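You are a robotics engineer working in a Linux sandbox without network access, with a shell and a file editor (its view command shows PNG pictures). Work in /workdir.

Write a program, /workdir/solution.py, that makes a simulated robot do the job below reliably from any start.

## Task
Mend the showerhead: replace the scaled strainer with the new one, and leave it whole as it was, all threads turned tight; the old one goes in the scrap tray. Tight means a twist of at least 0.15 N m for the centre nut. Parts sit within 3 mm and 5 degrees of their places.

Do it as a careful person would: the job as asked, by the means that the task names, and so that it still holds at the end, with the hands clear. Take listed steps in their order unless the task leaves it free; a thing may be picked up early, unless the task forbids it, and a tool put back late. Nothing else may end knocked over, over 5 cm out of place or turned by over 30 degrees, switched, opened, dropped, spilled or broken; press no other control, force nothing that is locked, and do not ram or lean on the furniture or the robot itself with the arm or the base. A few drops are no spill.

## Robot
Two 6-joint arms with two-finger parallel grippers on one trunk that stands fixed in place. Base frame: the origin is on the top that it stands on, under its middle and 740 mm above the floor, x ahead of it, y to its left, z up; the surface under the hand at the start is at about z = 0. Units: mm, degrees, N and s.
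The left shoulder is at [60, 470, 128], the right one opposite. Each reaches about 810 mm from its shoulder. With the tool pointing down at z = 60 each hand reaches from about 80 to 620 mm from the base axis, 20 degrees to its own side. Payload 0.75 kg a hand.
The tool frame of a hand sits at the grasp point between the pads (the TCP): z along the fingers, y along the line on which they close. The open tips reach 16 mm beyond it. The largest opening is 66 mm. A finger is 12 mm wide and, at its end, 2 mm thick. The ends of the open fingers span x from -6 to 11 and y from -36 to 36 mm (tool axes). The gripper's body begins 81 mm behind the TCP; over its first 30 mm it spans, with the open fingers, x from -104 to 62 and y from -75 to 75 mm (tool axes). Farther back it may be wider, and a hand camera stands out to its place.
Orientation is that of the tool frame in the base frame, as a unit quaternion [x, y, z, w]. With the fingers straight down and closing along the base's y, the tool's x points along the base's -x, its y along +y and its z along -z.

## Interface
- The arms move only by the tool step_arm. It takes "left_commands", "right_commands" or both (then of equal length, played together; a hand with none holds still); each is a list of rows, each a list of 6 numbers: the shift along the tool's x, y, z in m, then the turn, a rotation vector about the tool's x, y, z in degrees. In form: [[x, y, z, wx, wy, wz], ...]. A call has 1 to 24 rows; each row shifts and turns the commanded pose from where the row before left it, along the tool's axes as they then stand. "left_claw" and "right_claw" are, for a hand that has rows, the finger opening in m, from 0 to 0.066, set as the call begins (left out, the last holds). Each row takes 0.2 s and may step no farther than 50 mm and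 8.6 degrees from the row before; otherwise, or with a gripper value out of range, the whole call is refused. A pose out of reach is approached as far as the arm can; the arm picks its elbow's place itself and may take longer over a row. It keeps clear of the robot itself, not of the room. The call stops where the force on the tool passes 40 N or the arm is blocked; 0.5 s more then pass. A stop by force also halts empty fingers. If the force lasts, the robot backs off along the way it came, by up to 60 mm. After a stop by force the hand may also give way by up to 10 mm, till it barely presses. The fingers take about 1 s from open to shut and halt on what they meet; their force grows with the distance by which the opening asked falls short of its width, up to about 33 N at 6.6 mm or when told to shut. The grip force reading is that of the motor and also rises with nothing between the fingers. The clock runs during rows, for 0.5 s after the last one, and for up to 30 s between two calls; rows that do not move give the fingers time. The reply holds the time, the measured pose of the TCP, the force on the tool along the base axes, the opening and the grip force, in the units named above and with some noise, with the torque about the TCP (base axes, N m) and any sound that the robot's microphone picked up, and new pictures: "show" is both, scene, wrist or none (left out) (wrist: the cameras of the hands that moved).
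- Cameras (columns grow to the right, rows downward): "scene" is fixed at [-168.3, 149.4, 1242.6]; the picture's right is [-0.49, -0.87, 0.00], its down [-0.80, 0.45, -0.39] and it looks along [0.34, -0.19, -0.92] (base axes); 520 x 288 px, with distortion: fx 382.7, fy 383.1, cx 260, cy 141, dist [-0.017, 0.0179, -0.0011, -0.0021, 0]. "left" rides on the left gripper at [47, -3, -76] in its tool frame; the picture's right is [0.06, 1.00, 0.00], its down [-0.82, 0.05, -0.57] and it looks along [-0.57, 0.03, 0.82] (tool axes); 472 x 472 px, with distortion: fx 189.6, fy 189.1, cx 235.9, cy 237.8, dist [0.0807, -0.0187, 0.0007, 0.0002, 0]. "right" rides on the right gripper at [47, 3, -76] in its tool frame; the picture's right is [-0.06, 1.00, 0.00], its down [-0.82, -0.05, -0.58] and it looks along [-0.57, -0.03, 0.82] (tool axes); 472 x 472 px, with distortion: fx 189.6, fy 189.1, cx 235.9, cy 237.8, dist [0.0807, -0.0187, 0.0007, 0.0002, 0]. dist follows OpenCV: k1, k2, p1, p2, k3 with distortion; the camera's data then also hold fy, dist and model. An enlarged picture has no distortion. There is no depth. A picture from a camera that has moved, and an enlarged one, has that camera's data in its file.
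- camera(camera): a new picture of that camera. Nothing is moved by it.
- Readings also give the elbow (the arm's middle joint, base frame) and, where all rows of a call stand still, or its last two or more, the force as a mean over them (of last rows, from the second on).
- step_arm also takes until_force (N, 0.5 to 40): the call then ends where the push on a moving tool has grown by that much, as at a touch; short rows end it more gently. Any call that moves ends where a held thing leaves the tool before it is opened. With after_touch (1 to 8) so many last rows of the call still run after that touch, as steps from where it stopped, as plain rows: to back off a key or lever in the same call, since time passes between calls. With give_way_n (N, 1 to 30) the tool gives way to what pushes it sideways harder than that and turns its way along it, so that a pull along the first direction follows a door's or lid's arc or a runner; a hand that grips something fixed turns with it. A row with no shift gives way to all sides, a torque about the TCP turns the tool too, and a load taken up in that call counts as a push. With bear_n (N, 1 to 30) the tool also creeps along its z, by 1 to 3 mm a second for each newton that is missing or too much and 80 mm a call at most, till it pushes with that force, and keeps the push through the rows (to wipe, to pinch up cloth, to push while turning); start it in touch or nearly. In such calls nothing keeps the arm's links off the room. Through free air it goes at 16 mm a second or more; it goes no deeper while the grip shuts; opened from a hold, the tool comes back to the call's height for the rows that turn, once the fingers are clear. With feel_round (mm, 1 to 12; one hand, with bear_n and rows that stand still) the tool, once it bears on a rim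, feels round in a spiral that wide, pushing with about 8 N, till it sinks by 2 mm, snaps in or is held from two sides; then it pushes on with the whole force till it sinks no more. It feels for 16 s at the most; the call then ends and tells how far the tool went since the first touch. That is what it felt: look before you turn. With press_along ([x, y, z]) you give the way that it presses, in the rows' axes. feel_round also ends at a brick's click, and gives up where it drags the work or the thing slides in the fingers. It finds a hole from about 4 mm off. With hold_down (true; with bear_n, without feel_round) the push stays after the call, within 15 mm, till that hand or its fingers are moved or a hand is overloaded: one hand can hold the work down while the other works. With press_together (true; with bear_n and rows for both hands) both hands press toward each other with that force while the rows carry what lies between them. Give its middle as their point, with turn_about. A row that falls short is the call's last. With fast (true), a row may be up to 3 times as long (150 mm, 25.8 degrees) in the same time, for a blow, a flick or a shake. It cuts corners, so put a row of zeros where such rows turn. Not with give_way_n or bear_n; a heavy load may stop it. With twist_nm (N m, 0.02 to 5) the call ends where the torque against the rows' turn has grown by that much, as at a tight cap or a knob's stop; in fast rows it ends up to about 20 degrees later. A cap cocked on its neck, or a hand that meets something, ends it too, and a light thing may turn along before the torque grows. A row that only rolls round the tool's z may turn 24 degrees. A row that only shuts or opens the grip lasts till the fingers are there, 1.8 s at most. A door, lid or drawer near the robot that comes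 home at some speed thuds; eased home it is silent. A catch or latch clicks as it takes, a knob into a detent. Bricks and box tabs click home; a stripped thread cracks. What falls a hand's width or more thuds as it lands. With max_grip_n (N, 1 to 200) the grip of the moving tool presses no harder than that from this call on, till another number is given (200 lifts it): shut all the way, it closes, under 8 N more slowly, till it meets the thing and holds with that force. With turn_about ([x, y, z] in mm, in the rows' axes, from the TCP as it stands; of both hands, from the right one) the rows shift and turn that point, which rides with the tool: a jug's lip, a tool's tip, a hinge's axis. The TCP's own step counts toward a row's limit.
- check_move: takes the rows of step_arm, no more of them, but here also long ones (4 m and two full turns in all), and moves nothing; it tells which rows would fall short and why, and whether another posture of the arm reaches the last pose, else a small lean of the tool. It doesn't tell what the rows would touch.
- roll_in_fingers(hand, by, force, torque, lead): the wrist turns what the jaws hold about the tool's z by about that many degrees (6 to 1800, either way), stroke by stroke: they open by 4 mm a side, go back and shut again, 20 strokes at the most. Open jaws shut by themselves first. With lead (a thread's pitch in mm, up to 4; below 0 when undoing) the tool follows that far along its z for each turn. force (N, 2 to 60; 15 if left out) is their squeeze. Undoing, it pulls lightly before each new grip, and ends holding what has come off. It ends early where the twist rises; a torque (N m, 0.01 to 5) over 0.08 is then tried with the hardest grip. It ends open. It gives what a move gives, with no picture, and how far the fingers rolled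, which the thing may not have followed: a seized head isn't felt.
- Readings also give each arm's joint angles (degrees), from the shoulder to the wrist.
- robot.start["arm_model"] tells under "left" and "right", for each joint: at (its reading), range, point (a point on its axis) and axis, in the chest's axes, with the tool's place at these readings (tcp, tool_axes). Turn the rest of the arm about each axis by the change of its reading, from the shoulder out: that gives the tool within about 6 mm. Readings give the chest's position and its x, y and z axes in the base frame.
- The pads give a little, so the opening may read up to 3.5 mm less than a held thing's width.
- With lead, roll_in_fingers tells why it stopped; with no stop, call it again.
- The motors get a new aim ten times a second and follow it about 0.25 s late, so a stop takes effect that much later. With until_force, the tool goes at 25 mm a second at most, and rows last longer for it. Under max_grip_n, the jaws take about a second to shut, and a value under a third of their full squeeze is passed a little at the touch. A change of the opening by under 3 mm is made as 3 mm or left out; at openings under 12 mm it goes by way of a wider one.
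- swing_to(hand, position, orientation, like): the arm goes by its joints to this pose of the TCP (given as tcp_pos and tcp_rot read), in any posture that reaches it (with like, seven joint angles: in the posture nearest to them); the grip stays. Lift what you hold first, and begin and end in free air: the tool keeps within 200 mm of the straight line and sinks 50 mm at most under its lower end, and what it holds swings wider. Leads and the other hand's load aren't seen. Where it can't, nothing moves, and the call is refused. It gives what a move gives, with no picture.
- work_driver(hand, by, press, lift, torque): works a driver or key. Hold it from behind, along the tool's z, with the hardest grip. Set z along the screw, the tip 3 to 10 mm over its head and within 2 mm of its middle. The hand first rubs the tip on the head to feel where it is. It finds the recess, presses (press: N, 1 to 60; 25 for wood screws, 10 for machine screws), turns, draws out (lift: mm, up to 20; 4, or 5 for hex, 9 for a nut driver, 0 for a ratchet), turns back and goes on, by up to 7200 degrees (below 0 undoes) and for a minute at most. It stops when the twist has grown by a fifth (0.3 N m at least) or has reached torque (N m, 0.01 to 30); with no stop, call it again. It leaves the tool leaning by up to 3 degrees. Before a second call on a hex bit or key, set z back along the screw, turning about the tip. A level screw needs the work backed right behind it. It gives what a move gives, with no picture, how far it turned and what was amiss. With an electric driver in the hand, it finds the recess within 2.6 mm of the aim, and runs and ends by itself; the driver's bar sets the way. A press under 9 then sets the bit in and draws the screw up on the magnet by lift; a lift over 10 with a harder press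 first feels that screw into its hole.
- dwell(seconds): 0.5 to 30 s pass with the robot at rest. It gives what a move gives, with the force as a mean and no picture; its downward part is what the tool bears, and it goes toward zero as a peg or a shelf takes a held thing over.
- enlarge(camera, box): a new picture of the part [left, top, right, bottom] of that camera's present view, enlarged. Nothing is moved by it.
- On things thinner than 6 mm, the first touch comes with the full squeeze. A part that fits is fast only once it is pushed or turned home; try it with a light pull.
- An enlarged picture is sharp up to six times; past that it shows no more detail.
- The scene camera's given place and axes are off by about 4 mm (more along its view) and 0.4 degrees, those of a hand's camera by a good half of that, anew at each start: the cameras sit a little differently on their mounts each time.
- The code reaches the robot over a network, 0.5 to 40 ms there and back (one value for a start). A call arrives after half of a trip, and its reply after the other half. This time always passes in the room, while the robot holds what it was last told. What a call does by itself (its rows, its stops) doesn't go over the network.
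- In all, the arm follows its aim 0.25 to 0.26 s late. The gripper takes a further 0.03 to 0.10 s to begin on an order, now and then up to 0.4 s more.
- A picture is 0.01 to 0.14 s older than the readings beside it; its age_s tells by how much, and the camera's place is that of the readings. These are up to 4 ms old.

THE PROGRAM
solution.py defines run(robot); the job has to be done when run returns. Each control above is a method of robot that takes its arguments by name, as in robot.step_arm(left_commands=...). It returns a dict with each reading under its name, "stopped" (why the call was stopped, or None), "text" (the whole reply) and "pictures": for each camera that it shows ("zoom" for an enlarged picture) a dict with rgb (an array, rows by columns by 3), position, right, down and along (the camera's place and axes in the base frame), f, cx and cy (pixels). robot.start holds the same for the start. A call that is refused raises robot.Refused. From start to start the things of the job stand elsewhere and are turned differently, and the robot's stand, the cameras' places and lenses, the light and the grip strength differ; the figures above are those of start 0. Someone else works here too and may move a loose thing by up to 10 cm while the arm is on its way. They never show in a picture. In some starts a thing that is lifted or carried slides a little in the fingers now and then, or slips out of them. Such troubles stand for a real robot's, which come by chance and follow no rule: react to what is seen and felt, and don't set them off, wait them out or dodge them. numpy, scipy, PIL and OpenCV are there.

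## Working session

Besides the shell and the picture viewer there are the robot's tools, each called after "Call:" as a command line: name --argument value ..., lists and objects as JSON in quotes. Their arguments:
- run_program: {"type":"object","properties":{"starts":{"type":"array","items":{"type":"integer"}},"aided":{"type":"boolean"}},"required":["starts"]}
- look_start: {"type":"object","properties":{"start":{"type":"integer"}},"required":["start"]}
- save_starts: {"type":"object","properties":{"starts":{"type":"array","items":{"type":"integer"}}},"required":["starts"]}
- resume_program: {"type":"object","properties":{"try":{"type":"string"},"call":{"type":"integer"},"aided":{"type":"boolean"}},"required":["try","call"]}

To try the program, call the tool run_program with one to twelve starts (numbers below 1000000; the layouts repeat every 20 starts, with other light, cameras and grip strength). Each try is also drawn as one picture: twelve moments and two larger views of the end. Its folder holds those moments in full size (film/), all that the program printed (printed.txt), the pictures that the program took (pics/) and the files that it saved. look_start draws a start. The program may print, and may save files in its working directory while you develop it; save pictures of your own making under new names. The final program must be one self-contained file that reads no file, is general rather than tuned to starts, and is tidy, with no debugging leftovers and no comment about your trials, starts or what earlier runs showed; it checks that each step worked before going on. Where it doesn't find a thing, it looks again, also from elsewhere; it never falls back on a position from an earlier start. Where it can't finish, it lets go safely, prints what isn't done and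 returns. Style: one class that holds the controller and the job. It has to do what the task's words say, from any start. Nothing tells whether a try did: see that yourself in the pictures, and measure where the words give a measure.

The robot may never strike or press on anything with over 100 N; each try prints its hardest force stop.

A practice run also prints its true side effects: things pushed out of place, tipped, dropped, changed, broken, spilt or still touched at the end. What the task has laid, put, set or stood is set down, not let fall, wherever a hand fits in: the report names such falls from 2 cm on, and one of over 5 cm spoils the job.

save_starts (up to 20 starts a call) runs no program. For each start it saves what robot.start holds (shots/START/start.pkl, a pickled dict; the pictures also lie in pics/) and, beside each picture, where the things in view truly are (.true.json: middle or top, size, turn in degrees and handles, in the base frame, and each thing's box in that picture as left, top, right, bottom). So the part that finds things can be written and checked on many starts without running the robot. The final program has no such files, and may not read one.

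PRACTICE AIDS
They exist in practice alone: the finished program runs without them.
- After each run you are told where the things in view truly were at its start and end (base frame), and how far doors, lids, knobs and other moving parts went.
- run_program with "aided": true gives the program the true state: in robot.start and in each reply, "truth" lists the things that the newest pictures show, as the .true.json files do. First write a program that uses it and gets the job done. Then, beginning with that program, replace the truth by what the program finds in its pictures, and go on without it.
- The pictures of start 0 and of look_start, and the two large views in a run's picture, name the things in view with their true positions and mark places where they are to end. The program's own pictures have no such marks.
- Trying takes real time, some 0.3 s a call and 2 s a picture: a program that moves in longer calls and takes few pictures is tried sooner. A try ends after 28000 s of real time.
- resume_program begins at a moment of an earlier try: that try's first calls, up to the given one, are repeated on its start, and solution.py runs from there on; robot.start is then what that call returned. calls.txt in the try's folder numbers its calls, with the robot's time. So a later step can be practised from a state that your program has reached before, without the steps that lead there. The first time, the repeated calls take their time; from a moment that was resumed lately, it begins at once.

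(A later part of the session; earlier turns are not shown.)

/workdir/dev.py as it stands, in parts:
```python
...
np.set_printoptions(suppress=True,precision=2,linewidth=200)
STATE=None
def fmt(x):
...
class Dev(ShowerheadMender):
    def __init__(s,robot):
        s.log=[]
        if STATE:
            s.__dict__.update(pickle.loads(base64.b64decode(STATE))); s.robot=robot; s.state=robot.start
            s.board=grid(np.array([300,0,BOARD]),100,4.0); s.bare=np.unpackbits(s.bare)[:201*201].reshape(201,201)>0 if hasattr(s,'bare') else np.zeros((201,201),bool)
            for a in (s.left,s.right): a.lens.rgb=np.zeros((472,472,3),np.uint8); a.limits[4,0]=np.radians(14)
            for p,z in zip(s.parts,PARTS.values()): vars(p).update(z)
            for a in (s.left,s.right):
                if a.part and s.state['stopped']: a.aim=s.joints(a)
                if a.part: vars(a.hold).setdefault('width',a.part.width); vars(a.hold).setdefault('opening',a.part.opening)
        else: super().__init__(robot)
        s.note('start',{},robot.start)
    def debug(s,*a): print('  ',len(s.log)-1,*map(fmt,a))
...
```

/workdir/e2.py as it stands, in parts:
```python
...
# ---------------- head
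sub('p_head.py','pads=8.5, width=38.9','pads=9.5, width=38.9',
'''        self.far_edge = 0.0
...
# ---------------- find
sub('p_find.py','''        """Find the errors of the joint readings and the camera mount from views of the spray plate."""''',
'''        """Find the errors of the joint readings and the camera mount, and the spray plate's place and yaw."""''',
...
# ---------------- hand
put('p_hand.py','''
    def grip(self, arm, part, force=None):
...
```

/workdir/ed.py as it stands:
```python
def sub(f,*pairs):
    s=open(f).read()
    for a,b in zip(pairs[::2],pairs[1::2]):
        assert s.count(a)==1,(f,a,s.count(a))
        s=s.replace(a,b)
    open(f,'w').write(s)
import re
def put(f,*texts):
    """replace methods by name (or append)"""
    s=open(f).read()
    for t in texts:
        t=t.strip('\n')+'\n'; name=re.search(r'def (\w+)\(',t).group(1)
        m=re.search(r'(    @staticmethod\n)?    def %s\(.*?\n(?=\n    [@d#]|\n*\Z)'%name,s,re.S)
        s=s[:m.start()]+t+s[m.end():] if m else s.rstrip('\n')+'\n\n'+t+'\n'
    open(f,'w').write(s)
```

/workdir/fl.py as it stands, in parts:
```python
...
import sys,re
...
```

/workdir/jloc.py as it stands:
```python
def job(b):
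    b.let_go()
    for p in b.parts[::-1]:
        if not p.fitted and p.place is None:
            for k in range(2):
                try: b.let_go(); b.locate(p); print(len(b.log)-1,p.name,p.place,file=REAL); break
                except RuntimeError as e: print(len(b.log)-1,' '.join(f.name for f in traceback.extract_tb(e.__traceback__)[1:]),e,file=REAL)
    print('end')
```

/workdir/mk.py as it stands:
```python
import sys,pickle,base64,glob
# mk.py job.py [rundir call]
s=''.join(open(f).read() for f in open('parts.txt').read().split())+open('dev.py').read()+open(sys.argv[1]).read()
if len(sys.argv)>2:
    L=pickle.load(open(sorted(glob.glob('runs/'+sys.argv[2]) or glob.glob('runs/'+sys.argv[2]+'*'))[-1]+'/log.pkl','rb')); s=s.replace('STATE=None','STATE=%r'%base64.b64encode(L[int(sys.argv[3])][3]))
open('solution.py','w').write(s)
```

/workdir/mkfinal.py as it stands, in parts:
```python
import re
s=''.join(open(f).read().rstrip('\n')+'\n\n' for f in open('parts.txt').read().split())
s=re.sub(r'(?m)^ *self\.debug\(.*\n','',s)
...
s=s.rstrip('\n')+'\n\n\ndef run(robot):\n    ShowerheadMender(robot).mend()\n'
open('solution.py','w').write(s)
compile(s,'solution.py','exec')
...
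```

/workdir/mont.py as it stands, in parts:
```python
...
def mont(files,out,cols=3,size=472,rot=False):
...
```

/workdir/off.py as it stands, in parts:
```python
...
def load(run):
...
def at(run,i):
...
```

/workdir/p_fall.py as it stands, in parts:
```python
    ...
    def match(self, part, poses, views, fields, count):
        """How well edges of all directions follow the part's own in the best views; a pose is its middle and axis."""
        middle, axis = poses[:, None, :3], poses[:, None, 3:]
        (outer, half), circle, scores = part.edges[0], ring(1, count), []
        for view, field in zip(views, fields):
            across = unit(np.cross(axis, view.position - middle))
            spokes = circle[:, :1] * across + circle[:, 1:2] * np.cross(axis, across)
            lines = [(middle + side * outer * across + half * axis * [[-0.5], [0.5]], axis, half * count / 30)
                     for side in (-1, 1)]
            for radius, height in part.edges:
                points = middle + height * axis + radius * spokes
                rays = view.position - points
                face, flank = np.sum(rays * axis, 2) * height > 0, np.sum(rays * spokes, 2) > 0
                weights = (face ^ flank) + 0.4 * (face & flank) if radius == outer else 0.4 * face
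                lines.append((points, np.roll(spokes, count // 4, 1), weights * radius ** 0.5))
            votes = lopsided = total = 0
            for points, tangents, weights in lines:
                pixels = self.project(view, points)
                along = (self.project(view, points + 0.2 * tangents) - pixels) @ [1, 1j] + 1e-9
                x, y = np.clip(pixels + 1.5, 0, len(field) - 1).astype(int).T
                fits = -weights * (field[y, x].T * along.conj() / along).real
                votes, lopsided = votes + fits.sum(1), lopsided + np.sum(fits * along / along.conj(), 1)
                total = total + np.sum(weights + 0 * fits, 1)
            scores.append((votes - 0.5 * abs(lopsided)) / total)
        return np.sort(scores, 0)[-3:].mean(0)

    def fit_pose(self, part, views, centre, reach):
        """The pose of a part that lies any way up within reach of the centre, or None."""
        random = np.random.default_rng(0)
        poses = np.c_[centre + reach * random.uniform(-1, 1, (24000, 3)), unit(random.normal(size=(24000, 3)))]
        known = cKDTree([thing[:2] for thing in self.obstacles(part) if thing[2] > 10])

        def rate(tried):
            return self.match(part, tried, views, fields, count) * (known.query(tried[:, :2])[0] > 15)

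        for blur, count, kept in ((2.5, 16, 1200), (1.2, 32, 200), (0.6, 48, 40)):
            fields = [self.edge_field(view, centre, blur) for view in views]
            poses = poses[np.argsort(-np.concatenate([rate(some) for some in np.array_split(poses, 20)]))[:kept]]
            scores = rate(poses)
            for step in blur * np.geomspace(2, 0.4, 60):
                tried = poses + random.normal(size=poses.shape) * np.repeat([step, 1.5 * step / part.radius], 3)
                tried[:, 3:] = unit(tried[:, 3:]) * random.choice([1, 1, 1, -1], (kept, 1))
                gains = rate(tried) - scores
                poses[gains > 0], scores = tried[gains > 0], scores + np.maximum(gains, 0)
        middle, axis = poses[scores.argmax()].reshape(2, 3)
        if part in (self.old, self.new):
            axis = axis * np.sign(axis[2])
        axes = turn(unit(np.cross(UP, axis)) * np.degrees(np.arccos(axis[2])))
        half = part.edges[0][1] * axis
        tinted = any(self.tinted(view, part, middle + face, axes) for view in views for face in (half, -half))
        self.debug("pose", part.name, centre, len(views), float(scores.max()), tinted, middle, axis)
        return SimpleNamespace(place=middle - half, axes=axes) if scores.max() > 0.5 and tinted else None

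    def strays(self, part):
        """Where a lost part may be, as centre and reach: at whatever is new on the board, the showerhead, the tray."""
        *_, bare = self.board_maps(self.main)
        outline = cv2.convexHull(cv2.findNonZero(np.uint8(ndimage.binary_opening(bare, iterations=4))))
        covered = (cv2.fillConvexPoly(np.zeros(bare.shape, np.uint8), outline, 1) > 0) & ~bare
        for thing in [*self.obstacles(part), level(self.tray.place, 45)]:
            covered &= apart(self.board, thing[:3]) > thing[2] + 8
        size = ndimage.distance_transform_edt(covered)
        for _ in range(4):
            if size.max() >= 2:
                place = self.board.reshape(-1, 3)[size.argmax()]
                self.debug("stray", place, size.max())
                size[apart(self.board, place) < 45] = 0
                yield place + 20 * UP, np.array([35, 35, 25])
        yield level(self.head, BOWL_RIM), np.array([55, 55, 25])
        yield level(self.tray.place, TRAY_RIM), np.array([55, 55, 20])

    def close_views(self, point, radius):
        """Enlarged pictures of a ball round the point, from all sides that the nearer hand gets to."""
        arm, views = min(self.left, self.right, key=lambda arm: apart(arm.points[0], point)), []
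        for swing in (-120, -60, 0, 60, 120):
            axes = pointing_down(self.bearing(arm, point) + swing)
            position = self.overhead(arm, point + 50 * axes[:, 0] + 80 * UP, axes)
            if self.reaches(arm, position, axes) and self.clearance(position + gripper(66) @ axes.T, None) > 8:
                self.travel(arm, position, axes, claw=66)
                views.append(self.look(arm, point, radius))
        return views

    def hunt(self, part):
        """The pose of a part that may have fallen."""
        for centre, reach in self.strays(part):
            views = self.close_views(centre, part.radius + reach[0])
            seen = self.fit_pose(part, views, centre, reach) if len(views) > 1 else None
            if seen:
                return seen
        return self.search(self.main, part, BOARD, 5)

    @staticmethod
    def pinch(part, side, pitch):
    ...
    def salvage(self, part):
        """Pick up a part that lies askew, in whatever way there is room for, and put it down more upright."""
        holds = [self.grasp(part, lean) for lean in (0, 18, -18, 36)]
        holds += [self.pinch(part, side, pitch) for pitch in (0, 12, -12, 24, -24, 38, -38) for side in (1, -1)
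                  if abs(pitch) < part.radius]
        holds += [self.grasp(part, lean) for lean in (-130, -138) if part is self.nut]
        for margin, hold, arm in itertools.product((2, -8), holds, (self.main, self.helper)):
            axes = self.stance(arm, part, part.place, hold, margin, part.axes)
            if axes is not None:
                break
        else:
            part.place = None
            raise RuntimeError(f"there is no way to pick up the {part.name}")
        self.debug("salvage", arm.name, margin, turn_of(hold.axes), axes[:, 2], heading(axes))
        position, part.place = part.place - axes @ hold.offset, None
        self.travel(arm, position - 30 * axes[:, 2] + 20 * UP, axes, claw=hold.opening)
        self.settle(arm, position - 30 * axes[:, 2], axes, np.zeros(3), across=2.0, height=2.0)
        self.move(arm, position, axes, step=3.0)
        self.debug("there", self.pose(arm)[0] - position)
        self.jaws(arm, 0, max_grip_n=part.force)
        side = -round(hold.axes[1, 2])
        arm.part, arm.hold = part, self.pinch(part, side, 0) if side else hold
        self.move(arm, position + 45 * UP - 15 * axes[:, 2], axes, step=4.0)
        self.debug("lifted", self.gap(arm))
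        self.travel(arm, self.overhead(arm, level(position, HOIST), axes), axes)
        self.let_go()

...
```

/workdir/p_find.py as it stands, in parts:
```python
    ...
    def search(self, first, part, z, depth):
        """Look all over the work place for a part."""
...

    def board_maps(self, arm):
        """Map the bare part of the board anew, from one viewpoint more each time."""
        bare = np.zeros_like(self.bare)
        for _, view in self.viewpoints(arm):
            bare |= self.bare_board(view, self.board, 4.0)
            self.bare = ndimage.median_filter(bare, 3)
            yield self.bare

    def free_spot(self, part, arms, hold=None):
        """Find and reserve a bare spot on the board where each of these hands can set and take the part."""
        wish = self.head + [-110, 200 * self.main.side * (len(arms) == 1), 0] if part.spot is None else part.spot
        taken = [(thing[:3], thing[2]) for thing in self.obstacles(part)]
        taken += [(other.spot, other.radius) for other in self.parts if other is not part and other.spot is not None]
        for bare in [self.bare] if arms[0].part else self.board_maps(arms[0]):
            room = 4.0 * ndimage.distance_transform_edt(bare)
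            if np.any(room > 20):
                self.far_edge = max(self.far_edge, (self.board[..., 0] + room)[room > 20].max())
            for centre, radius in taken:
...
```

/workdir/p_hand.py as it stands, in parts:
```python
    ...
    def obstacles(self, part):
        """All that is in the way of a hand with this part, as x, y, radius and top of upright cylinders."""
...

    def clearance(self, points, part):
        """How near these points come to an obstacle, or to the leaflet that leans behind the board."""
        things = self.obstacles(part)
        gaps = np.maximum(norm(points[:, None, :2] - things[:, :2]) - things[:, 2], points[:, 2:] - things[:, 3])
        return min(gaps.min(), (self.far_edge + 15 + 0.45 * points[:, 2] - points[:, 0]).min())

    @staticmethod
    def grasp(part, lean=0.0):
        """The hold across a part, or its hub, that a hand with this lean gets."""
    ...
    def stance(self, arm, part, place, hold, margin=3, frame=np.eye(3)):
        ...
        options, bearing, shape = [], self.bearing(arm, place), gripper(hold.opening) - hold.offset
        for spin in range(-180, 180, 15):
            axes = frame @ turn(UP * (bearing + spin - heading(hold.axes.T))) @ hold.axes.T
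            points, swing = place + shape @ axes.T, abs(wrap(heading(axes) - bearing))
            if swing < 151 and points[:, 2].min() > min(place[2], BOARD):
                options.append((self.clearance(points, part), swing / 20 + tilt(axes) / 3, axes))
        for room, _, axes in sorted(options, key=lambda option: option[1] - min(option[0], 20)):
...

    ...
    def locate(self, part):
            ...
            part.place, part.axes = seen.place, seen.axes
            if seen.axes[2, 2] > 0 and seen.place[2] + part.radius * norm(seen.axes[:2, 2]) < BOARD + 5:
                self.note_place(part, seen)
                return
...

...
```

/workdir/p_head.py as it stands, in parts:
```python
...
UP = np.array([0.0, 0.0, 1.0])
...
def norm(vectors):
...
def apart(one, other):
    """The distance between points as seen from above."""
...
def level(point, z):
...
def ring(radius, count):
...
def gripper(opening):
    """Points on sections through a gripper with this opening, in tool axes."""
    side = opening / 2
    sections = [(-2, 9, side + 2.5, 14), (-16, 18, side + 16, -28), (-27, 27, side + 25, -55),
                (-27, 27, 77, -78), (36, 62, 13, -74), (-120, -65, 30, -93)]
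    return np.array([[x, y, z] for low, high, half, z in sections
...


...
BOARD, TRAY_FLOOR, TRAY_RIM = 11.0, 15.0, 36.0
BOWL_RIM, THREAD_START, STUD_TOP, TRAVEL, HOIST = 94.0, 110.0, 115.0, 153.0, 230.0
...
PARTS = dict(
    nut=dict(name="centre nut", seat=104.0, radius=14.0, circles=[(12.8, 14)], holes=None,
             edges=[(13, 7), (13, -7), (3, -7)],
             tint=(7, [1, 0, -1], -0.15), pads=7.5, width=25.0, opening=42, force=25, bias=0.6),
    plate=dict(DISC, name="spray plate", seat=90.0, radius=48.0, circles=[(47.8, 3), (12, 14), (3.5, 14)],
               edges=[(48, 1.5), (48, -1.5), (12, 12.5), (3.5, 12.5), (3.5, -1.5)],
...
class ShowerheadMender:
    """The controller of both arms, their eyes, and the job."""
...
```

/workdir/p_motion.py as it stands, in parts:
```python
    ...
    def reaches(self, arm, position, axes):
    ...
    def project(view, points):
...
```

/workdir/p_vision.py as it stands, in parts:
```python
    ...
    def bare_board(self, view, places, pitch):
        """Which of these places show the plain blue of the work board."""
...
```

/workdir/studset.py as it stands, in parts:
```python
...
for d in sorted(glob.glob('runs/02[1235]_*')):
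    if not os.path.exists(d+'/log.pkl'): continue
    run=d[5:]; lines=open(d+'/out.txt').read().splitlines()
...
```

```bash
cd /workdir && python3 fl.py 029_start31 029_start32 029_start33 029_start34 029_start35 029_start36 029_start37 029_start30 2>&1 | grep -E "##|nut" | cut -c1-200; cat bm.py | head -40
```

```text
## 029_start31
Trouble: the centre nut is not where it was.
DROP 615 centre nut [-15.01 26.81 131.71] | TRUE [-17.  28.  99.] 7
 648 pose centre nut [315. 8.49 94. ] 5 0.63 True [298.77 36.2 95.9 ] [-0.07 0.15 0.99] | TRUE [-17.  28.  99.] 7
DROP 688 centre nut [ -4.35 9.37 130.03] | TRUE [-18.  35. 102.] 97
 721 pose centre nut [315.09 8.08 94. ] 5 0.50 True [298.52 42.35 102.45] [-0.47 0.88 -0.06] | TRUE [-18.  35. 102.] 97
 765 pose centre nut [208. 216. 31.] 5 0.65 True [214.79 211.74 20.02] [-0.4 -0.13 0.91] | TRUE [-104.  202.   20.] 0
## 029_start32
DROP 619 centre nut [-28.25 105.26 132.45] | TRUE [-31. 104.  20.] 0
 652 pose centre nut [288. 112. 31.] 5 0.69 True [289.87 117.96 20.42] [-0.42 -0.18 0.89] | TRUE [-31. 104.  20.] 0
## 029_start33
DROP 198 centre nut [ -0.58 2.07 133.43] | TRUE [34. 63. 24.] 126
 231 pose centre nut [309.35 110.01 94. ] 5 0.31 True [328.34 138.39 96.39] [0.45 0.63 0.63] | TRUE [34. 63. 24.] 126
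 243 pose centre nut [391.24 -87.81 36. ] 5 0.37 True [364.08 -40.79 26.27] [-0.01 -0.99 -0.13] | TRUE [34. 63. 24.] 126
Trouble: there is no way to pick up the centre nut.
 287 pose centre nut [309.39 109.8 94. ] 5 0.33 True [305.34 75.2 96.4 ] [-0.11 -0.79 0.61] | TRUE [34. 63. 24.] 126
 298 pose centre nut [391.24 -87.81 36. ] 5 0.35 True [363.88 -41.09 26.85] [-0.03 -0.99 -0.11] | TRUE [34. 63. 24.] 126
Trouble: there is no way to pick up the centre nut.
 335 pose centre nut [309.28 110.23 94. ] 5 0.31 True [344.3 107.39 95.69] [ 0.78 -0.08 0.62] | TRUE [34. 63. 24.] 126
 347 pose centre nut [391.24 -87.81 36. ] 5 0.36 True [364.43 -40.83 26.03] [ 0. -0.99 -0.17] | TRUE [34. 63. 24.] 126
## 029_start34
DROP 228 centre nut [ 0.05 3.68 131.19] | TRUE [14. 33. 98.] 173
 264 pose centre nut [370.64 111.59 94. ] 5 0.65 True [385.38 145.16 99.85] [ 0.01 -0.13 -0.99] | TRUE [14. 33. 98.] 173
 300 pose centre nut [370.64 111.9 94. ] 5 0.65 True [384.74 145.33 99.64] [0.05 0.1 0.99] | TRUE [14. 33. 98.] 173
DROP 313 centre nut [-16.28 126.72 132.2 ] | TRUE [-15. 128.  20.] 180
 347 pose centre nut [370.63 111.66 94. ] 5 0.31 True [348.92 142.69 96.76] [-0.56 0.81 0.19] | TRUE [-15. 128.  20.] 180
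 358 pose centre nut [449.3 -88.5 36. ] 5 0.39 True [422.26 -44.54 30.03] [ 0.03 -0.98 -0.18] | TRUE [-15. 128.  20.] 180
 400 pose centre nut [370.63 111.66 94. ] 5 0.33 True [411.76 103.56 86.79] [-0.79 0.15 -0.6 ] | TRUE [-15. 128.  20.] 180
 411 pose centre nut [449.3 -88.5 36. ] 5 0.39 True [422.39 -44.81 31.35] [ 0.02 -0.97 -0.22] | TRUE [-15. 128.  20.] 180
 455 pose centre nut [370.63 111.66 94. ] 5 0.31 True [334.13 112.95 87.11] [-0.16 0.15 -0.97] | TRUE [-15. 128.  20.] 180
 466 pose centre nut [449.3 -88.5 36. ] 5 0.40 True [422.11 -44.83 30.82] [ 0.03 -0.98 -0.19] | TRUE [-15. 128.  20.] 180
Trouble: the centre nut does not stay upright.
 511 pose centre nut [370.52 111.8 94. ] 5 0.31 True [336.11 115.25 91.86] [0.44 0.53 0.72] | TRUE [-15. 128.  20.] 180
 523 pose centre nut [449.3 -88.5 36. ] 5 0.39 True [422.39 -43.27 29.2 ] [ 0.02 -0.98 -0.22] | TRUE [-15. 128.  20.] 180
 567 pose centre nut [370.52 111.8 94. ] 5 0.29 True [386.99 78.46 88.21] [-0.11 -0.28 -0.95] | TRUE [-15. 128.  20.] 180
 578 pose centre nut [449.3 -88.5 36. ] 5 0.39 True [421.72 -44.33 30.68] [ 0.03 -0.98 -0.19] | TRUE [-15. 128.  20.] 180
 622 pose centre nut [370.52 111.8 94. ] 5 0.29 True [386.44 78.87 88.3 ] [-0.12 -0.24 -0.96] | TRUE [-15. 128.  20.] 180
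 633 pose centre nut [449.3 -88.5 36. ] 5 0.39 True [422.39 -42.56 27.63] [ 0.03 -0.98 -0.21] | TRUE [-15. 128.  20.] 180
Trouble: the centre nut does not stay upright.
 678 pose centre nut [370.73 111.53 94. ] 5 0.34 True [410.21 105.27 88.86] [ 0.77 -0.11 0.63] | TRUE [-15. 128.  20.] 180
 689 pose centre nut [449.3 -88.5 36. ] 5 0.38 True [422.14 -43.79 29.29] [ 0.05 -0.97 -0.25] | TRUE [-15. 128.  20.] 180
 731 pose centre nut [370.73 111.53 94. ] 5 0.31 True [376.36 76.47 94.67] [ 0.1 -0.78 0.62] | TRUE [-15. 128.  20.] 180
 742 pose centre nut [449.3 -88.5 36. ] 5 0.40 True [422.28 -44.39 31.37] [ 0.01 -0.98 -0.22] | TRUE [-15. 128.  20.] 180
 784 pose centre nut [370.73 111.53 94. ] 5 0.32 True [388.55 78.99 100.58] [ 0.36 -0.86 0.36] | TRUE [-15. 128.  20.] 180
 795 pose centre nut [449.3 -88.5 36. ] 5 0.38 True [422.41 -45.29 31.76] [ 0.06 -0.97 -0.23] | TRUE [-15. 128.  20.] 180
Trouble: the centre nut does not stay upright.
## 029_start35
DROP 423 centre nut [-14.7 -21.32 131.99] | TRUE [-18. -28.  98.] 7
 455 pose centre nut [366.58 -33.67 94. ] 5 0.57 True [349.16 -61.75 94.68] [-0.14 -0.09 0.99] | TRUE [-18. -28.  98.] 7
## 029_start36
## 029_start37
DROP 202 centre nut [-27.42 23.42 132.45] | TRUE [-30.  25. 101.] 9
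 235 pose centre nut [363.22 108.36 94. ] 5 0.68 True [332.41 133.44 98.44] [ 0.03 -0.13 0.99] | TRUE [-30.  25. 101.] 9
## 029_start30
from off import *
ims=[]
for run,i in (('029_start33',198),('029_start34',313),('029_start32',619)):
    L=load(run); U=0; n=0; row=[]
    t=[t for e in L[:i+1] for t in e[2].get('truth') or [] if t['name']=='centre nut'][-1]['centre']
    for j in range(i+1,i+26):
        if L[j][0]=='camera':
            b,a,v=at(run,j); m=b.bare_board(v,b.board,4.0); U=U+m*1
            row.append(top(b,v,level(t,11),60,0.6))
    ims+=row[:8]+[cv2.resize(cv2.applyColorMap(np.uint8(U*40)[::-1,::-1][50:150,20:120],cv2.COLORMAP_JET),None,fx=2,fy=2,interpolation=0)]
mont(ims,'pics/m.png',9,200)
```

```bash
cd /workdir && cat > nutset.py <<'E'
from off import *
out=[]
for run,i in [('029_start31',648),('029_start31',721),('029_start31',765),('029_start32',652),('029_start34',264),('029_start34',300),('029_start35',455),('029_start37',235),('029_start33',231),('029_start33',243),('029_start34',347),('029_start34',358)]:
    L=load(run); close=[]
    t=[t for e in L[:i+1] for t in e[2].get('truth') or [] if t['name']=='centre nut'][-1]
    j=i
    while len(close)<5 and j>i-16:
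        if L[j][0]=='enlarge': close.append(at(run,j)[2])
        j-=1
    out.append((run,i,'nut',[],close,t))
out+=[x for x in pickle.load(open('fallset.pkl','rb')) if x[2]=='nut']
pickle.dump(out,open('nutset.pkl','wb'))
ims=[]
for run,i,key,w,close,t in out[:9]+out[12:]:
    b=ShowerheadMender
    for v in (close*2)[:5]:
        u=b.project(v,np.array(t['centre'],float)); r=int(20*v.focal[0]/norm(t['centre']-v.position))
        ims.append(cv2.resize(cv2.getRectSubPix(v.rgb,(2*r,2*r),tuple(u))[:,:,::-1],(150,150),interpolation=cv2.INTER_CUBIC))
mont(ims,'pics/m.png',10,150)
E
python3 nutset.py
```

```text
(no output)
```

View /workdir/pics/m.png

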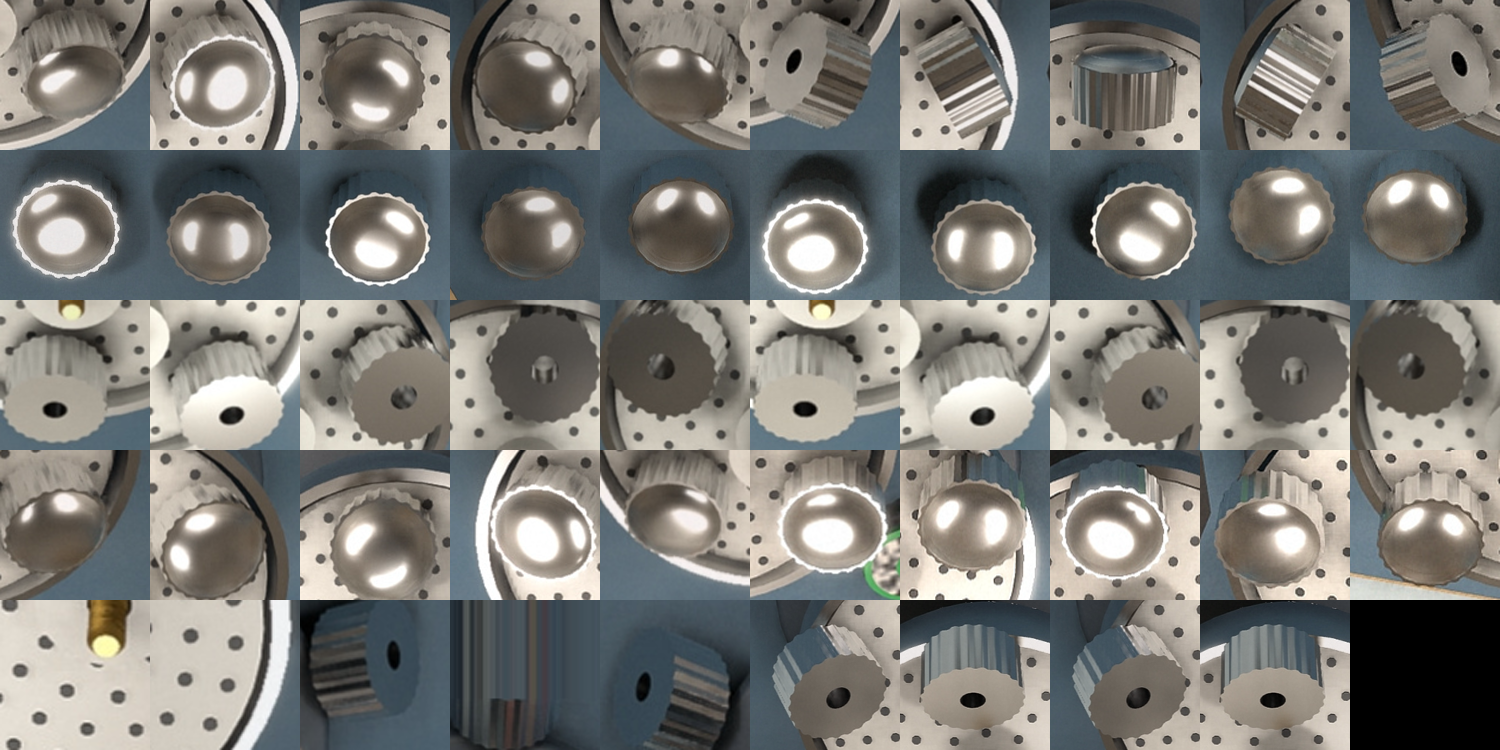

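```bash
cd /workdir && cp p_fall.py old/p_fall029.py && python3 - <<'E'
from ed import *
sub('p_fall.py','''weights = (face ^ flank) + 0.4 * (face & flank) if radius == outer else 0.4 * face''','''weights = (face ^ flank) + 0.7 * (face & flank) if radius == outer else 0.4 * face''',
'''            votes = lopsided = total = 0
''','''            votes = lopsided = 0
''','''                votes, lopsided = votes + fits.sum(1), lopsided + np.sum(fits * along / along.conj(), 1)
                total = total + np.sum(weights + 0 * fits, 1)
            scores.append((votes - 0.5 * abs(lopsided)) / total)
''','''                votes += np.sum(fits - 0.3 * weights, 1)
                lopsided += np.sum(fits * along / along.conj(), 1)
            scores.append((votes - 0.5 * abs(lopsided)) / count / (1.35 * outer ** 0.5 + half / 7.5))
''','scores.max() > 0.5 and','scores.max() > 0.18 and')
E
cat > st3.py <<'E'
from off import *
import sys
from multiprocessing import Pool
S=pickle.load(open('nutset.pkl','rb'))+(pickle.load(open('fallset.pkl','rb')) if len(sys.argv)>1 else [])
S=[s for s in S if s[4]]
import os
if not os.path.exists('bs.pkl'):
    pickle.dump({(s[0],s[1]):{k:v for k,v in vars(at(s[0],s[1])[0]).items() if k!='state'} for s in S},open('bs.pkl','wb'))
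B=pickle.load(open('bs.pkl','rb'))
def f(k):
    run,i,key,wide,close,t=S[k]; rng=np.random.default_rng(k); o=[]
    ShowerheadMender.debug=lambda s,*a:o.append(a[3:])
    b=ShowerheadMender.__new__(ShowerheadMender); vars(b).update(B[run,i]); part=getattr(b,key); c=np.array(t['centre'])
    for p,z in zip(b.parts,PARTS.values()): vars(p).update(z)
    if i in (231,347): b.fit_pose(part,close,level(b.head,94),np.array([55,55,25]))
    elif i in (243,358): b.fit_pose(part,close,level(b.tray.place,36),np.array([55,55,20]))
    else: b.fit_pose(part,close,c+rng.uniform(-15,15,3),np.array([35,35,25]))
    return '%s %d %s tilt %d n %d score %.2f %s err %s axis %s tilt %.0f'%(run,i,key,t['tilt'],*o[0][:3],o[0][3]-c,o[0][4],np.degrees(np.arccos(o[0][4][2])))
for k in range(len(S)): print(f(k))
E
nproc; time python3 st3.py 1
```

```text
2
029_start31 648 nut tilt 7 n 5 score 0.33 True err [ 0.54 -1.81 -2.76] axis [-0.11  0.17  0.98] tilt 12
029_start31 721 nut tilt 97 n 5 score 0.24 True err [ 1.38 -2.59  0.76] axis [-0.52  0.85 -0.11] tilt 97
029_start31 765 nut tilt 0 n 5 score 0.37 True err [ 3.78 -0.24  0.11] axis [-0.47 -0.14  0.87] tilt 30
029_start32 652 nut tilt 0 n 5 score 0.39 True err [ 5.79  3.8  -0.2 ] axis [-0.41 -0.2   0.89] tilt 27
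029_start34 264 nut tilt 173 n 5 score 0.37 True err [6.3  2.03 1.79] axis [-0.   -0.14 -0.99] tilt 172
029_start34 300 nut tilt 173 n 5 score 0.37 True err [5.85 2.1  1.44] axis [-0.05 -0.1  -0.99] tilt 174
029_start35 455 nut tilt 7 n 5 score 0.26 True err [-0.27  6.25 -2.82] axis [ 0.07 -0.08  0.99] tilt 6
029_start37 235 nut tilt 9 n 5 score 0.36 True err [-2.68 -1.04 -1.46] axis [ 0.06 -0.21  0.98] tilt 12
029_start33 231 nut tilt 126 n 5 score 0.00 True err [-31.7  -55.07  75.13] axis [0.14 0.56 0.82] tilt 35
029_start33 243 nut tilt 126 n 5 score 0.06 True err [  15.18 -214.11    3.21] axis [-0.01 -0.99 -0.14] tilt 98
029_start34 347 nut tilt 180 n 5 score 0.00 True err [  10.77 -119.55   52.78] axis [0.2  0.44 0.87] tilt 29
029_start34 358 nut tilt 180 n 5 score 0.06 True err [  71.88 -282.05    9.91] axis [ 0.02 -0.98 -0.18] tilt 100
024_start18 180 nut tilt 159 n 2 score 0.36 True err [-0.21 -1.15  1.62] axis [-0.17  0.3  -0.94] tilt 160
024_start3 207 plate tilt 180 n 3 score 0.65 True err [-3.83  5.09  5.14] axis [-0.02  0.   -1.  ] tilt 179
024_start3 237 spreader tilt 0 n 3 score 0.70 True err [-4.33  6.06 -5.84] axis [-0.01  0.01  1.  ] tilt 1
024_start5 223 spreader tilt 180 n 3 score 0.67 True err [0.99 1.57 4.22] axis [-0.02 -0.01 -1.  ] tilt 179
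024_start5 252 old tilt 90 n 3 score 0.30 True err [ 1.16  0.86 -0.72] axis [ 0.23 -0.97  0.01] tilt 89
024_start1 241 spreader tilt 178 n 2 score 0.64 True err [1.97 3.03 5.26] axis [-0.04  0.03 -1.  ] tilt 177
024_start1 271 old tilt 90 n 2 score 0.00 True err [ 23.82  16.77 -14.12] axis [0.41 0.48 0.78] tilt 39
024_start10 199 plate tilt 8 n 2 score 0.66 True err [ 0.89  1.87 -5.19] axis [-0.03  0.12  0.99] tilt 7
024_start17 225 plate tilt 57 n 3 score 0.51 True err [-3.21 -5.8  -3.52] axis [0.43 0.71 0.56] tilt 56
024_start17 280 old tilt 39 n 3 score 0.46 True err [-1.78 -1.61  0.68] axis [-0.61 -0.05  0.79] tilt 38
024_start18 180 nut tilt 159 n 2 score 0.00 True err [ 15.9  -31.79 -36.66] axis [0.95 0.1  0.3 ] tilt 72
real	3m34.370s
user	3m33.552s
sys	0m0.856s
```

```bash
cd /workdir && python3 - <<'E'
from ed import *
sub('p_fall.py','count) * (known.query(tried[:, :2])[0] > 15)','count) - (known.query(tried[:, :2])[0] < 15)')
put('p_fall.py','''
    def strays(self, part):
        """Where a lost part may be, as centre and reach: on the board, the showerhead, the tray, or the table."""
        clear = np.any([self.bare_board(view, self.board + 13 * UP, 4.0) for view in self.map_board(self.main)], 0)
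        outline = cv2.convexHull(cv2.findNonZero(np.uint8(ndimage.binary_opening(clear, iterations=4))))
        covered = (cv2.fillConvexPoly(np.zeros(clear.shape, np.uint8), outline, 1) > 0) & ~clear
        size = ndimage.gaussian_filter(1.0 * covered, 2.5)
        for thing in [*self.obstacles(part), level(self.tray.place, 45)]:
            size *= apart(self.board, thing[:3]) > thing[2] + 9
        for _ in range(4):
            if size.max() > 0.25:
                place = self.board.reshape(-1, 3)[size.argmax()]
                self.debug("stray", place, size.max())
                size *= apart(self.board, place) > 45
                yield place + 20 * UP, np.array([35, 35, 25])
        yield level(self.head, BOWL_RIM), np.array([55, 55, 28])
        yield level(self.tray.place, TRAY_RIM), np.array([55, 55, 20])
        yield self.search(self.main, part, BOARD, 5).place, np.array([30, 30, 25])
''','''
    def hunt(self, part):
        """The pose of a part that may have fallen."""
        for centre, reach in self.strays(part):
            views = self.close_views(centre, part.radius + reach[0])
            seen = self.fit_pose(part, views, centre, reach) if len(views) > 1 else None
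            if seen:
                return seen
        raise RuntimeError(f"the {part.name} is not to be found within reach")
''')
sub('p_find.py','def board_maps(self, arm):','def map_board(self, arm):','''from one viewpoint more each time."""''','''from one viewpoint more each time; gives the views."""''','''            yield self.bare
''','''            yield view
''','''for bare in [self.bare] if arms[0].part else self.board_maps(arms[0]):
            room = 4.0 * ndimage.distance_transform_edt(bare)''','''for _ in [None] if arms[0].part else self.map_board(arms[0]):
            room = 4.0 * ndimage.distance_transform_edt(self.bare)''')
E
cat > strset.py <<'E'
from off import *
import re,sys
out=[]
for run in sys.argv[1:]:
    L=load(run)
    for l in open('runs/'+run+'/out.txt'):
        m=re.match(r'DROP (\d+) (\w+ \w+)',l)
        if not m: continue
        i=int(m.group(1)); V=[]
        for j in range(i+1,min(i+28,len(L))):
            if L[j][0]=='camera' and len(V)<8: b,a,v=at(run,j); V.append(v); k=j
        if len(V)<8: continue
        t=[t for e in L[:k+1] for t in e[2].get('truth') or [] if t['name']==m.group(2)][-1]
        h=[t for e in L[:k+1] for t in e[2].get('truth') or [] if t['name']=='showerhead'][-1]
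        b.state=None
        out.append((run,i,vars(b),V,t,np.array(t['centre'])-level(h['centre'],0)+b.head))
pickle.dump(out,open('strset.pkl','wb'))
E
python3 strset.py 029_start3{0,1,2,3,4,5,6,7}
cat > str.py <<'E'
from off import *
ims=[]
for run,i,d,V,t,c in pickle.load(open('strset.pkl','rb')):
    b=ShowerheadMender.__new__(ShowerheadMender); vars(b).update(d); o=[]
    b.viewpoints=lambda a:[(a,v) for v in V]; b.debug=lambda *a:o.append('%.0f(%.2f)'%(apart(a[1],c),a[2]))
    part=[p for p in b.parts if p.name==t['name']][0]
    for ce,r in b.strays(part):
        if r[0]>40: break
    print(run,i,part.name,t['tilt'],c-b.head,o)
    cl=np.any([b.bare_board(v,b.board+13*UP,4.) for v in V],0); ims.append(np.uint8(cl[::-1,::-1,None]*[255,255,255]))
mont(ims,'pics/m.png',6,250)
E
python3 str.py
```

```text
029_start30 267 water spreader 180 [-48. 144.  18.] ['6(0.97)', '40(0.70)', '220(0.36)', '42(0.36)']
029_start30 371 scaled strainer 180 [-23.  -1.  70.] ['72(0.36)', '192(0.31)', '172(0.27)', '169(0.26)']
029_start31 615 centre nut 7 [-17.  28.  99.] ['247(0.40)']
029_start31 688 centre nut 97 [-18.  35. 102.] ['254(0.36)']
029_start32 384 water spreader 19 [-30. 116.  30.] ['10(0.97)', '37(0.67)', '37(0.42)', '185(0.31)']
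029_start32 495 spray plate 8 [-27.  43. 101.] ['48(0.61)', '36(0.41)', '248(0.27)']
029_start32 619 centre nut 0 [-31. 104.  20.] ['2(0.62)', '173(0.31)', '309(0.27)']
029_start33 198 centre nut 126 [34. 63. 24.] ['1(0.42)', '296(0.38)', '265(0.27)', '196(0.27)']
029_start33 395 spray plate 55 [-25.  81.  54.] ['51(0.89)', '8(0.78)', '38(0.56)', '330(0.40)']
029_start34 228 centre nut 173 [14. 33. 98.] ['229(0.42)', '101(0.31)', '132(0.27)', '178(0.27)']
029_start34 313 centre nut 180 [-15. 128.  20.] ['1(0.59)', '326(0.42)', '195(0.29)', '164(0.29)']
029_start35 423 centre nut 7 [-18. -28.  98.] ['153(0.44)', '199(0.33)', '140(0.27)', '314(0.26)']
029_start36 409 water spreader 0 [-89. -96.  18.] ['8(0.87)', '159(0.30)', '119(0.28)', '157(0.27)']
029_start37 202 centre nut 9 [-30.  25. 101.] ['227(0.42)', '190(0.27)', '48(0.26)']
029_start37 273 spray plate 68 [-40.  63.  57.] ['30(0.94)', '15(0.72)', '274(0.41)', '74(0.38)']
029_start37 385 scaled strainer 0 [-39. -28. 101.] ['179(0.42)', '241(0.36)', '134(0.28)', '156(0.27)']
```

View /workdir/pics/m.png

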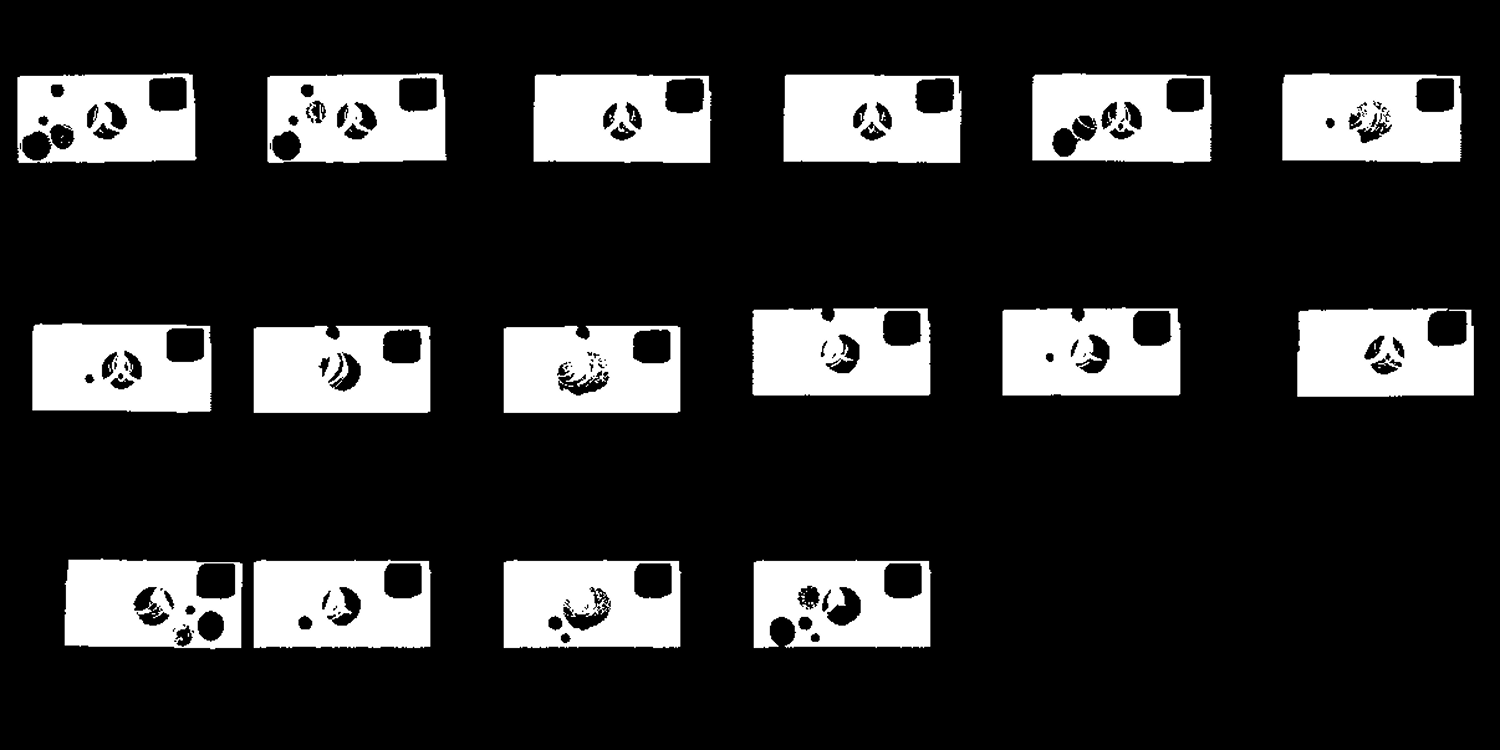

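```bash
cd /workdir && python3 - <<'E'
from ed import *
put('p_fall.py','''
    def strays(self, part):
        """Where a lost part may be, as centre and reach: on the board, the showerhead, the tray, or the table."""
        clear = np.any([self.bare_board(view, self.board + 13 * UP, 4.0) for view in self.map_board(self.main)], 0)
        outline = cv2.convexHull(cv2.findNonZero(np.uint8(ndimage.binary_opening(clear, iterations=4))))
        covered = (cv2.fillConvexPoly(np.zeros(clear.shape, np.uint8), outline, 1) > 0) & ~clear
        odds = ndimage.gaussian_filter(1.0 * covered, 2.5)
        for thing in [*self.obstacles(part), level(self.tray.place, 45)]:
            odds *= apart(self.board, thing[:3]) > thing[2] + 9
        options = [(0.5, level(self.head, BOWL_RIM), [55, 55, 28]), (0.3, self.tray.place + 20 * UP, [55, 55, 20])]
        while odds.max() > 0.25 and len(options) < 7:
            place = self.board.reshape(-1, 3)[odds.argmax()]
            options.append((odds.max(), place + 20 * UP, [35, 35, 25]))
            odds *= apart(self.board, place) > 45
        for _, centre, reach in sorted(options, key=lambda option: -option[0]):
            yield centre, reach
        yield self.search(self.main, part, BOARD, 5).place, [30, 30, 25]
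''')
sub('p_hand.py','''    def clearance(self, points, part):
        """How near these points come to an obstacle, or to the leaflet that leans behind the board."""
        things = self.obstacles(part)
        gaps = np.maximum(norm(points[:, None, :2] - things[:, :2]) - things[:, 2], points[:, 2:] - things[:, 3])
''','''    def clearance(self, points, things):
        """How near these points come to a thing, hollow if its radius is negative, or to the leaning leaflet."""
        gaps = np.sign(things[:, 2]) * norm(points[:, None, :2] - things[:, :2]) - things[:, 2]
        gaps = np.maximum(gaps, points[:, 2:] - things[:, 3])
''','''        for spin in range(-180, 180, 15):
''','''        things = self.obstacles(part)
        if apart(place, self.head) < 40 and place[2] < BOWL_RIM - 5:
            things = np.array([(*self.head[:2], *size) for size in ((-49, BOWL_RIM), (49, self.new.seat), (4, STUD_TOP))])
        for spin in range(-180, 180, 15):
''','self.clearance(points, part)','self.clearance(points, things)',
'''            if seen.axes[2, 2] > 0 and seen.place[2] + part.radius * norm(seen.axes[:2, 2]) < BOARD + 5:
''','''            if seen.axes[2, 2] > 0.8 and seen.place[2] < BOARD + 4.5:
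''')
sub('p_fall.py','''            if self.reaches(arm, position, axes) and self.clearance(position + gripper(66) @ axes.T, None) > 8:
''','''            room = self.clearance(position + gripper(66) @ axes.T, self.obstacles(None))
            if room > 8 and self.reaches(arm, position, axes):
''','''        holds = [self.grasp(part, lean) for lean in (0, 18, -18, 36)]
''','''        holds = [self.grasp(part, lean) for lean in (0, 18, -18, 36, 0)]
        holds[-1].opening = part.width + 7
''')
sub('p_head.py','''    sections = [(-2, 9, side + 2.5, 14), (-16, 18, side + 16, -28), (-27, 27, side + 25, -55),
                (-27, 27, 77, -78), (36, 62, 13, -74), (-120, -65, 30, -93)]''','''    sections = [(-2, 9, side + 2.5, 14), (-9, 13, side + 9, -7), (-16, 18, side + 16, -28),
                (-27, 27, side + 25, -55), (-27, 27, 77, -78), (36, 62, 13, -74), (-120, -65, 30, -93)]''')
E
cat > t8.py <<'E'
from off import *
ShowerheadMender.debug=lambda s,*a:print('   ',*a)
class Stop(Exception): pass
def tr(*a,**k): raise Stop
b,_,_=at('029_start30',380); b.travel=tr
for r in (23,26,29):
  for p in ring(r,4):
    b.old.place,b.old.axes=level(b.head,63)+p,np.eye(3)
    try: b.salvage(b.old)
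    except Stop: pass
    except RuntimeError as e: print(e)
E
python3 t8.py; python3 mk.py jloc.py 029_start30 371; grep -n "" runs/029_start30/calls.txt | sed -n 368,374p
```

```text
    salvage left -8 [  0. 180.   0.] [ 0.  0. -1.] -89.21618514839545
    salvage left -8 [  0. 180.   0.] [ 0.  0. -1.] -55.551850300697694
    salvage left -8 [  0. 180.   0.] [ 0.  0. -1.] -86.29151260694218
    salvage left -8 [  0. 180.   0.] [ 0.  0. -1.] -0.1923621927783046
    salvage left -8 [  0. 180.   0.] [ 0.  0. -1.] -59.39111023143554
    salvage left -8 [  0. 180.   0.] [ 0.  0. -1.] -40.265528850442685
    salvage left -8 [  0. 180.   0.] [ 0.  0. -1.] -56.08365176780177
    salvage left -8 [  0. 180.   0.] [ 0.  0. -1.] -30.51147117992894
    salvage left -8 [  0. 180.   0.] [ 0.  0. -1.] -74.56424834590418
    salvage left -8 [  0. 180.   0.] [ 0.  0. -1.] -24.9811777726529
    salvage left -8 [  0. 180.   0.] [ 0.  0. -1.] -70.87352344687643
    salvage left -8 [  0. 180.   0.] [ 0.  0. -1.] -15.832603020405642
368:368 656.7 s step_arm
369:369 657.6 s step_arm
370:370 659.6 s dwell
371:371 659.6 s camera
372:372 660.6 s step_arm
373:373 662.3 s step_arm
374:374 662.4 s enlarge
```

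```bash
cd /workdir && sed -i 's/itertools.product((2, -8), holds/itertools.product((2, -3, -8), holds/; s/self.debug("salvage", arm.name, margin,/self.debug("salvage", arm.name, margin, hold.opening,/' p_fall.py && python3 t8.py; python3 mk.py jloc.py 029_start30 371
```

```text
    salvage left -3 55 [  0. 180.   0.] [ 0.  0. -1.] -89.21618514839545
    salvage left -3 55 [  0. 180.   0.] [ 0.  0. -1.] 4.448149699302314
    salvage left -3 55 [  0. 180.   0.] [ 0.  0. -1.] -86.29151260694218
    salvage left -3 55 [  0. 180.   0.] [ 0.  0. -1.] -0.1923621927783046
    salvage left -3 55 [  0. 180.   0.] [ 0.  0. -1.] 90.60888976856447
    salvage left -3 55 [  -0. -162.   -0.] [ 0.3  -0.06 -0.95] -10.265528850442692
    salvage left -3 55 [  -0. -162.   -0.] [ 0.06  0.3  -0.95] 78.91634823219823
    salvage left -3 55 [  0. 180.   0.] [ 0.  0. -1.] -0.5114711799289466
    salvage left -3 55 [  -0. -162.   -0.] [ 0.08 -0.3  -0.95] -74.56424834590418
    salvage left -3 55 [  -0. -162.   -0.] [ 0.31  0.03 -0.95] 5.018822227347102
    salvage left -3 55 [  -0. -162.   -0.] [-0.02  0.31 -0.95] 94.12647655312358
    salvage left -3 55 [  -0. -162.   -0.] [-0.3  -0.08 -0.95] -165.83260302040566
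```

Call:
resume_program --try "029_start30" --call 371 --aided true

```text
start 30: the program ran to its end; ended at 767 s after 54 calls; force stops 0; side effects: none; picture: runs/031_start30/film.png
truly, at the start (base frame, mm): new strainer middle [413.0, 215.0, 18.0], turned 99.0 degrees; spray plate middle [315.0, 60.0, 97.0], turned -90.0 degrees; centre nut middle [315.0, 60.0, 112.0], turned -90.0 degrees; scrap tray top [395.0, -140.0, 15.0], turned -90.0 degrees; scrap tray middle [395.0, -140.0, 24.0], turned -90.0 degrees; showerhead middle [315.0, 60.0, 63.0], turned -90.0 degrees; showerhead work board middle [325.0, 60.0, 6.0], turned -90.0 degrees; showerhead leaflet middle [587.0, 42.0, 133.0], turned -90.0 degrees
truly, at the end (base frame, mm): new strainer middle [413.0, 215.0, 18.0], turned 99.0 degrees; water spreader middle [347.0, 189.0, 18.0], turned -160.0 degrees; spray plate middle [237.0, 286.0, 18.0], turned -77.0 degrees; centre nut middle [316.0, 260.0, 20.0], turned -108.0 degrees; scaled strainer middle [219.0, 46.0, 18.0], turned 137.0 degrees; scrap tray top [395.0, -140.0, 15.0], turned -90.0 degrees; showerhead middle [315.0, 60.0, 63.0], turned -90.0 degrees; showerhead work board middle [325.0, 60.0, 6.0], turned -90.0 degrees; scrap tray middle [395.0, -140.0, 24.0], turned -90.0 degrees; showerhead leaflet middle [587.0, 42.0, 133.0], turned -90.0 degrees
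54 scaled strainer [220.46  47.63  11.  ]
end
```

```bash
cd /workdir && cat > mk.py <<'E'
import sys,pickle,base64,glob,zlib
# mk.py job.py [rundir call]...
s=''.join(open(f).read() for f in open('parts.txt').read().split())+open('dev.py').read()+open(sys.argv[1]).read()
S={}
for run,i in zip(sys.argv[2::2],sys.argv[3::2]):
    L=pickle.load(open(sorted(glob.glob('runs/'+run) or glob.glob('runs/'+run+'*'))[-1]+'/log.pkl','rb'))
    S[[e[2]['time'] for e in L[:int(i)+1] if 'time' in e[2]][-1]]=base64.b64encode(L[int(i)][3])
if S: s=s.replace('STATE=None','STATE=%r'%S); print(list(S))
open('solution.py','w').write(s)
E
python3 - <<'E'
from ed import *
sub('dev.py','base64.b64decode(STATE)',"base64.b64decode(STATE[min(STATE,key=lambda t:abs(t-robot.start['time']))])")
E
python3 mk.py jloc.py 029_start33 198 029_start33 395 029_start34 228 029_start34 313
```

```text
[318.1, 718.9, 358.4, 545.5]
```

Call:
resume_program --try "029_start33" --call 198 --aided true

```text
start 33: the program ran to its end; ended at 480 s after 65 calls; force stops 0; side effects: wj rose nut is still touched; picture: runs/032_start33/film.png
truly, at the start (base frame, mm): new strainer middle [440.0, 136.0, 18.0], turned -94.0 degrees; spray plate middle [315.0, 110.0, 97.0], turned -90.0 degrees; centre nut middle [315.0, 110.0, 112.0], turned -90.0 degrees; scrap tray top [395.0, -90.0, 15.0], turned -90.0 degrees; showerhead middle [315.0, 110.0, 63.0], turned -90.0 degrees; showerhead work board middle [325.0, 110.0, 6.0], turned -90.0 degrees; scrap tray middle [395.0, -90.0, 24.0], turned -90.0 degrees; showerhead leaflet middle [594.0, 113.0, 133.0], turned -89.0 degrees
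truly, at the end (base frame, mm): new strainer middle [440.0, 136.0, 18.0], turned -94.0 degrees; spray plate middle [315.0, 109.0, 97.0], turned -91.0 degrees; centre nut middle [349.0, 175.0, 216.0], turned 147.0 degrees; scrap tray top [395.0, -90.0, 15.0], turned -90.0 degrees; showerhead middle [315.0, 110.0, 63.0], turned -90.0 degrees; showerhead work board middle [325.0, 110.0, 6.0], turned -90.0 degrees; showerhead leaflet middle [594.0, 113.0, 133.0], turned -89.0 degrees; scrap tray middle [395.0, -90.0, 24.0], turned -90.0 degrees
truly, parts that move: iron heat dial turns from 0 (shut) to 270 (open) degrees: 0 at the start, 0 to 0 on the way, 0 at the end
65 let_go lay_down free_spot : there is no room for the centre nut on the board
65 locate salvage let_go let_go lay_down free_spot there is no room for the centre nut on the board
65 let_go lay_down free_spot : there is no room for the centre nut on the board
65 let_go let_go lay_down free_spot there is no room for the centre nut on the board
end
```

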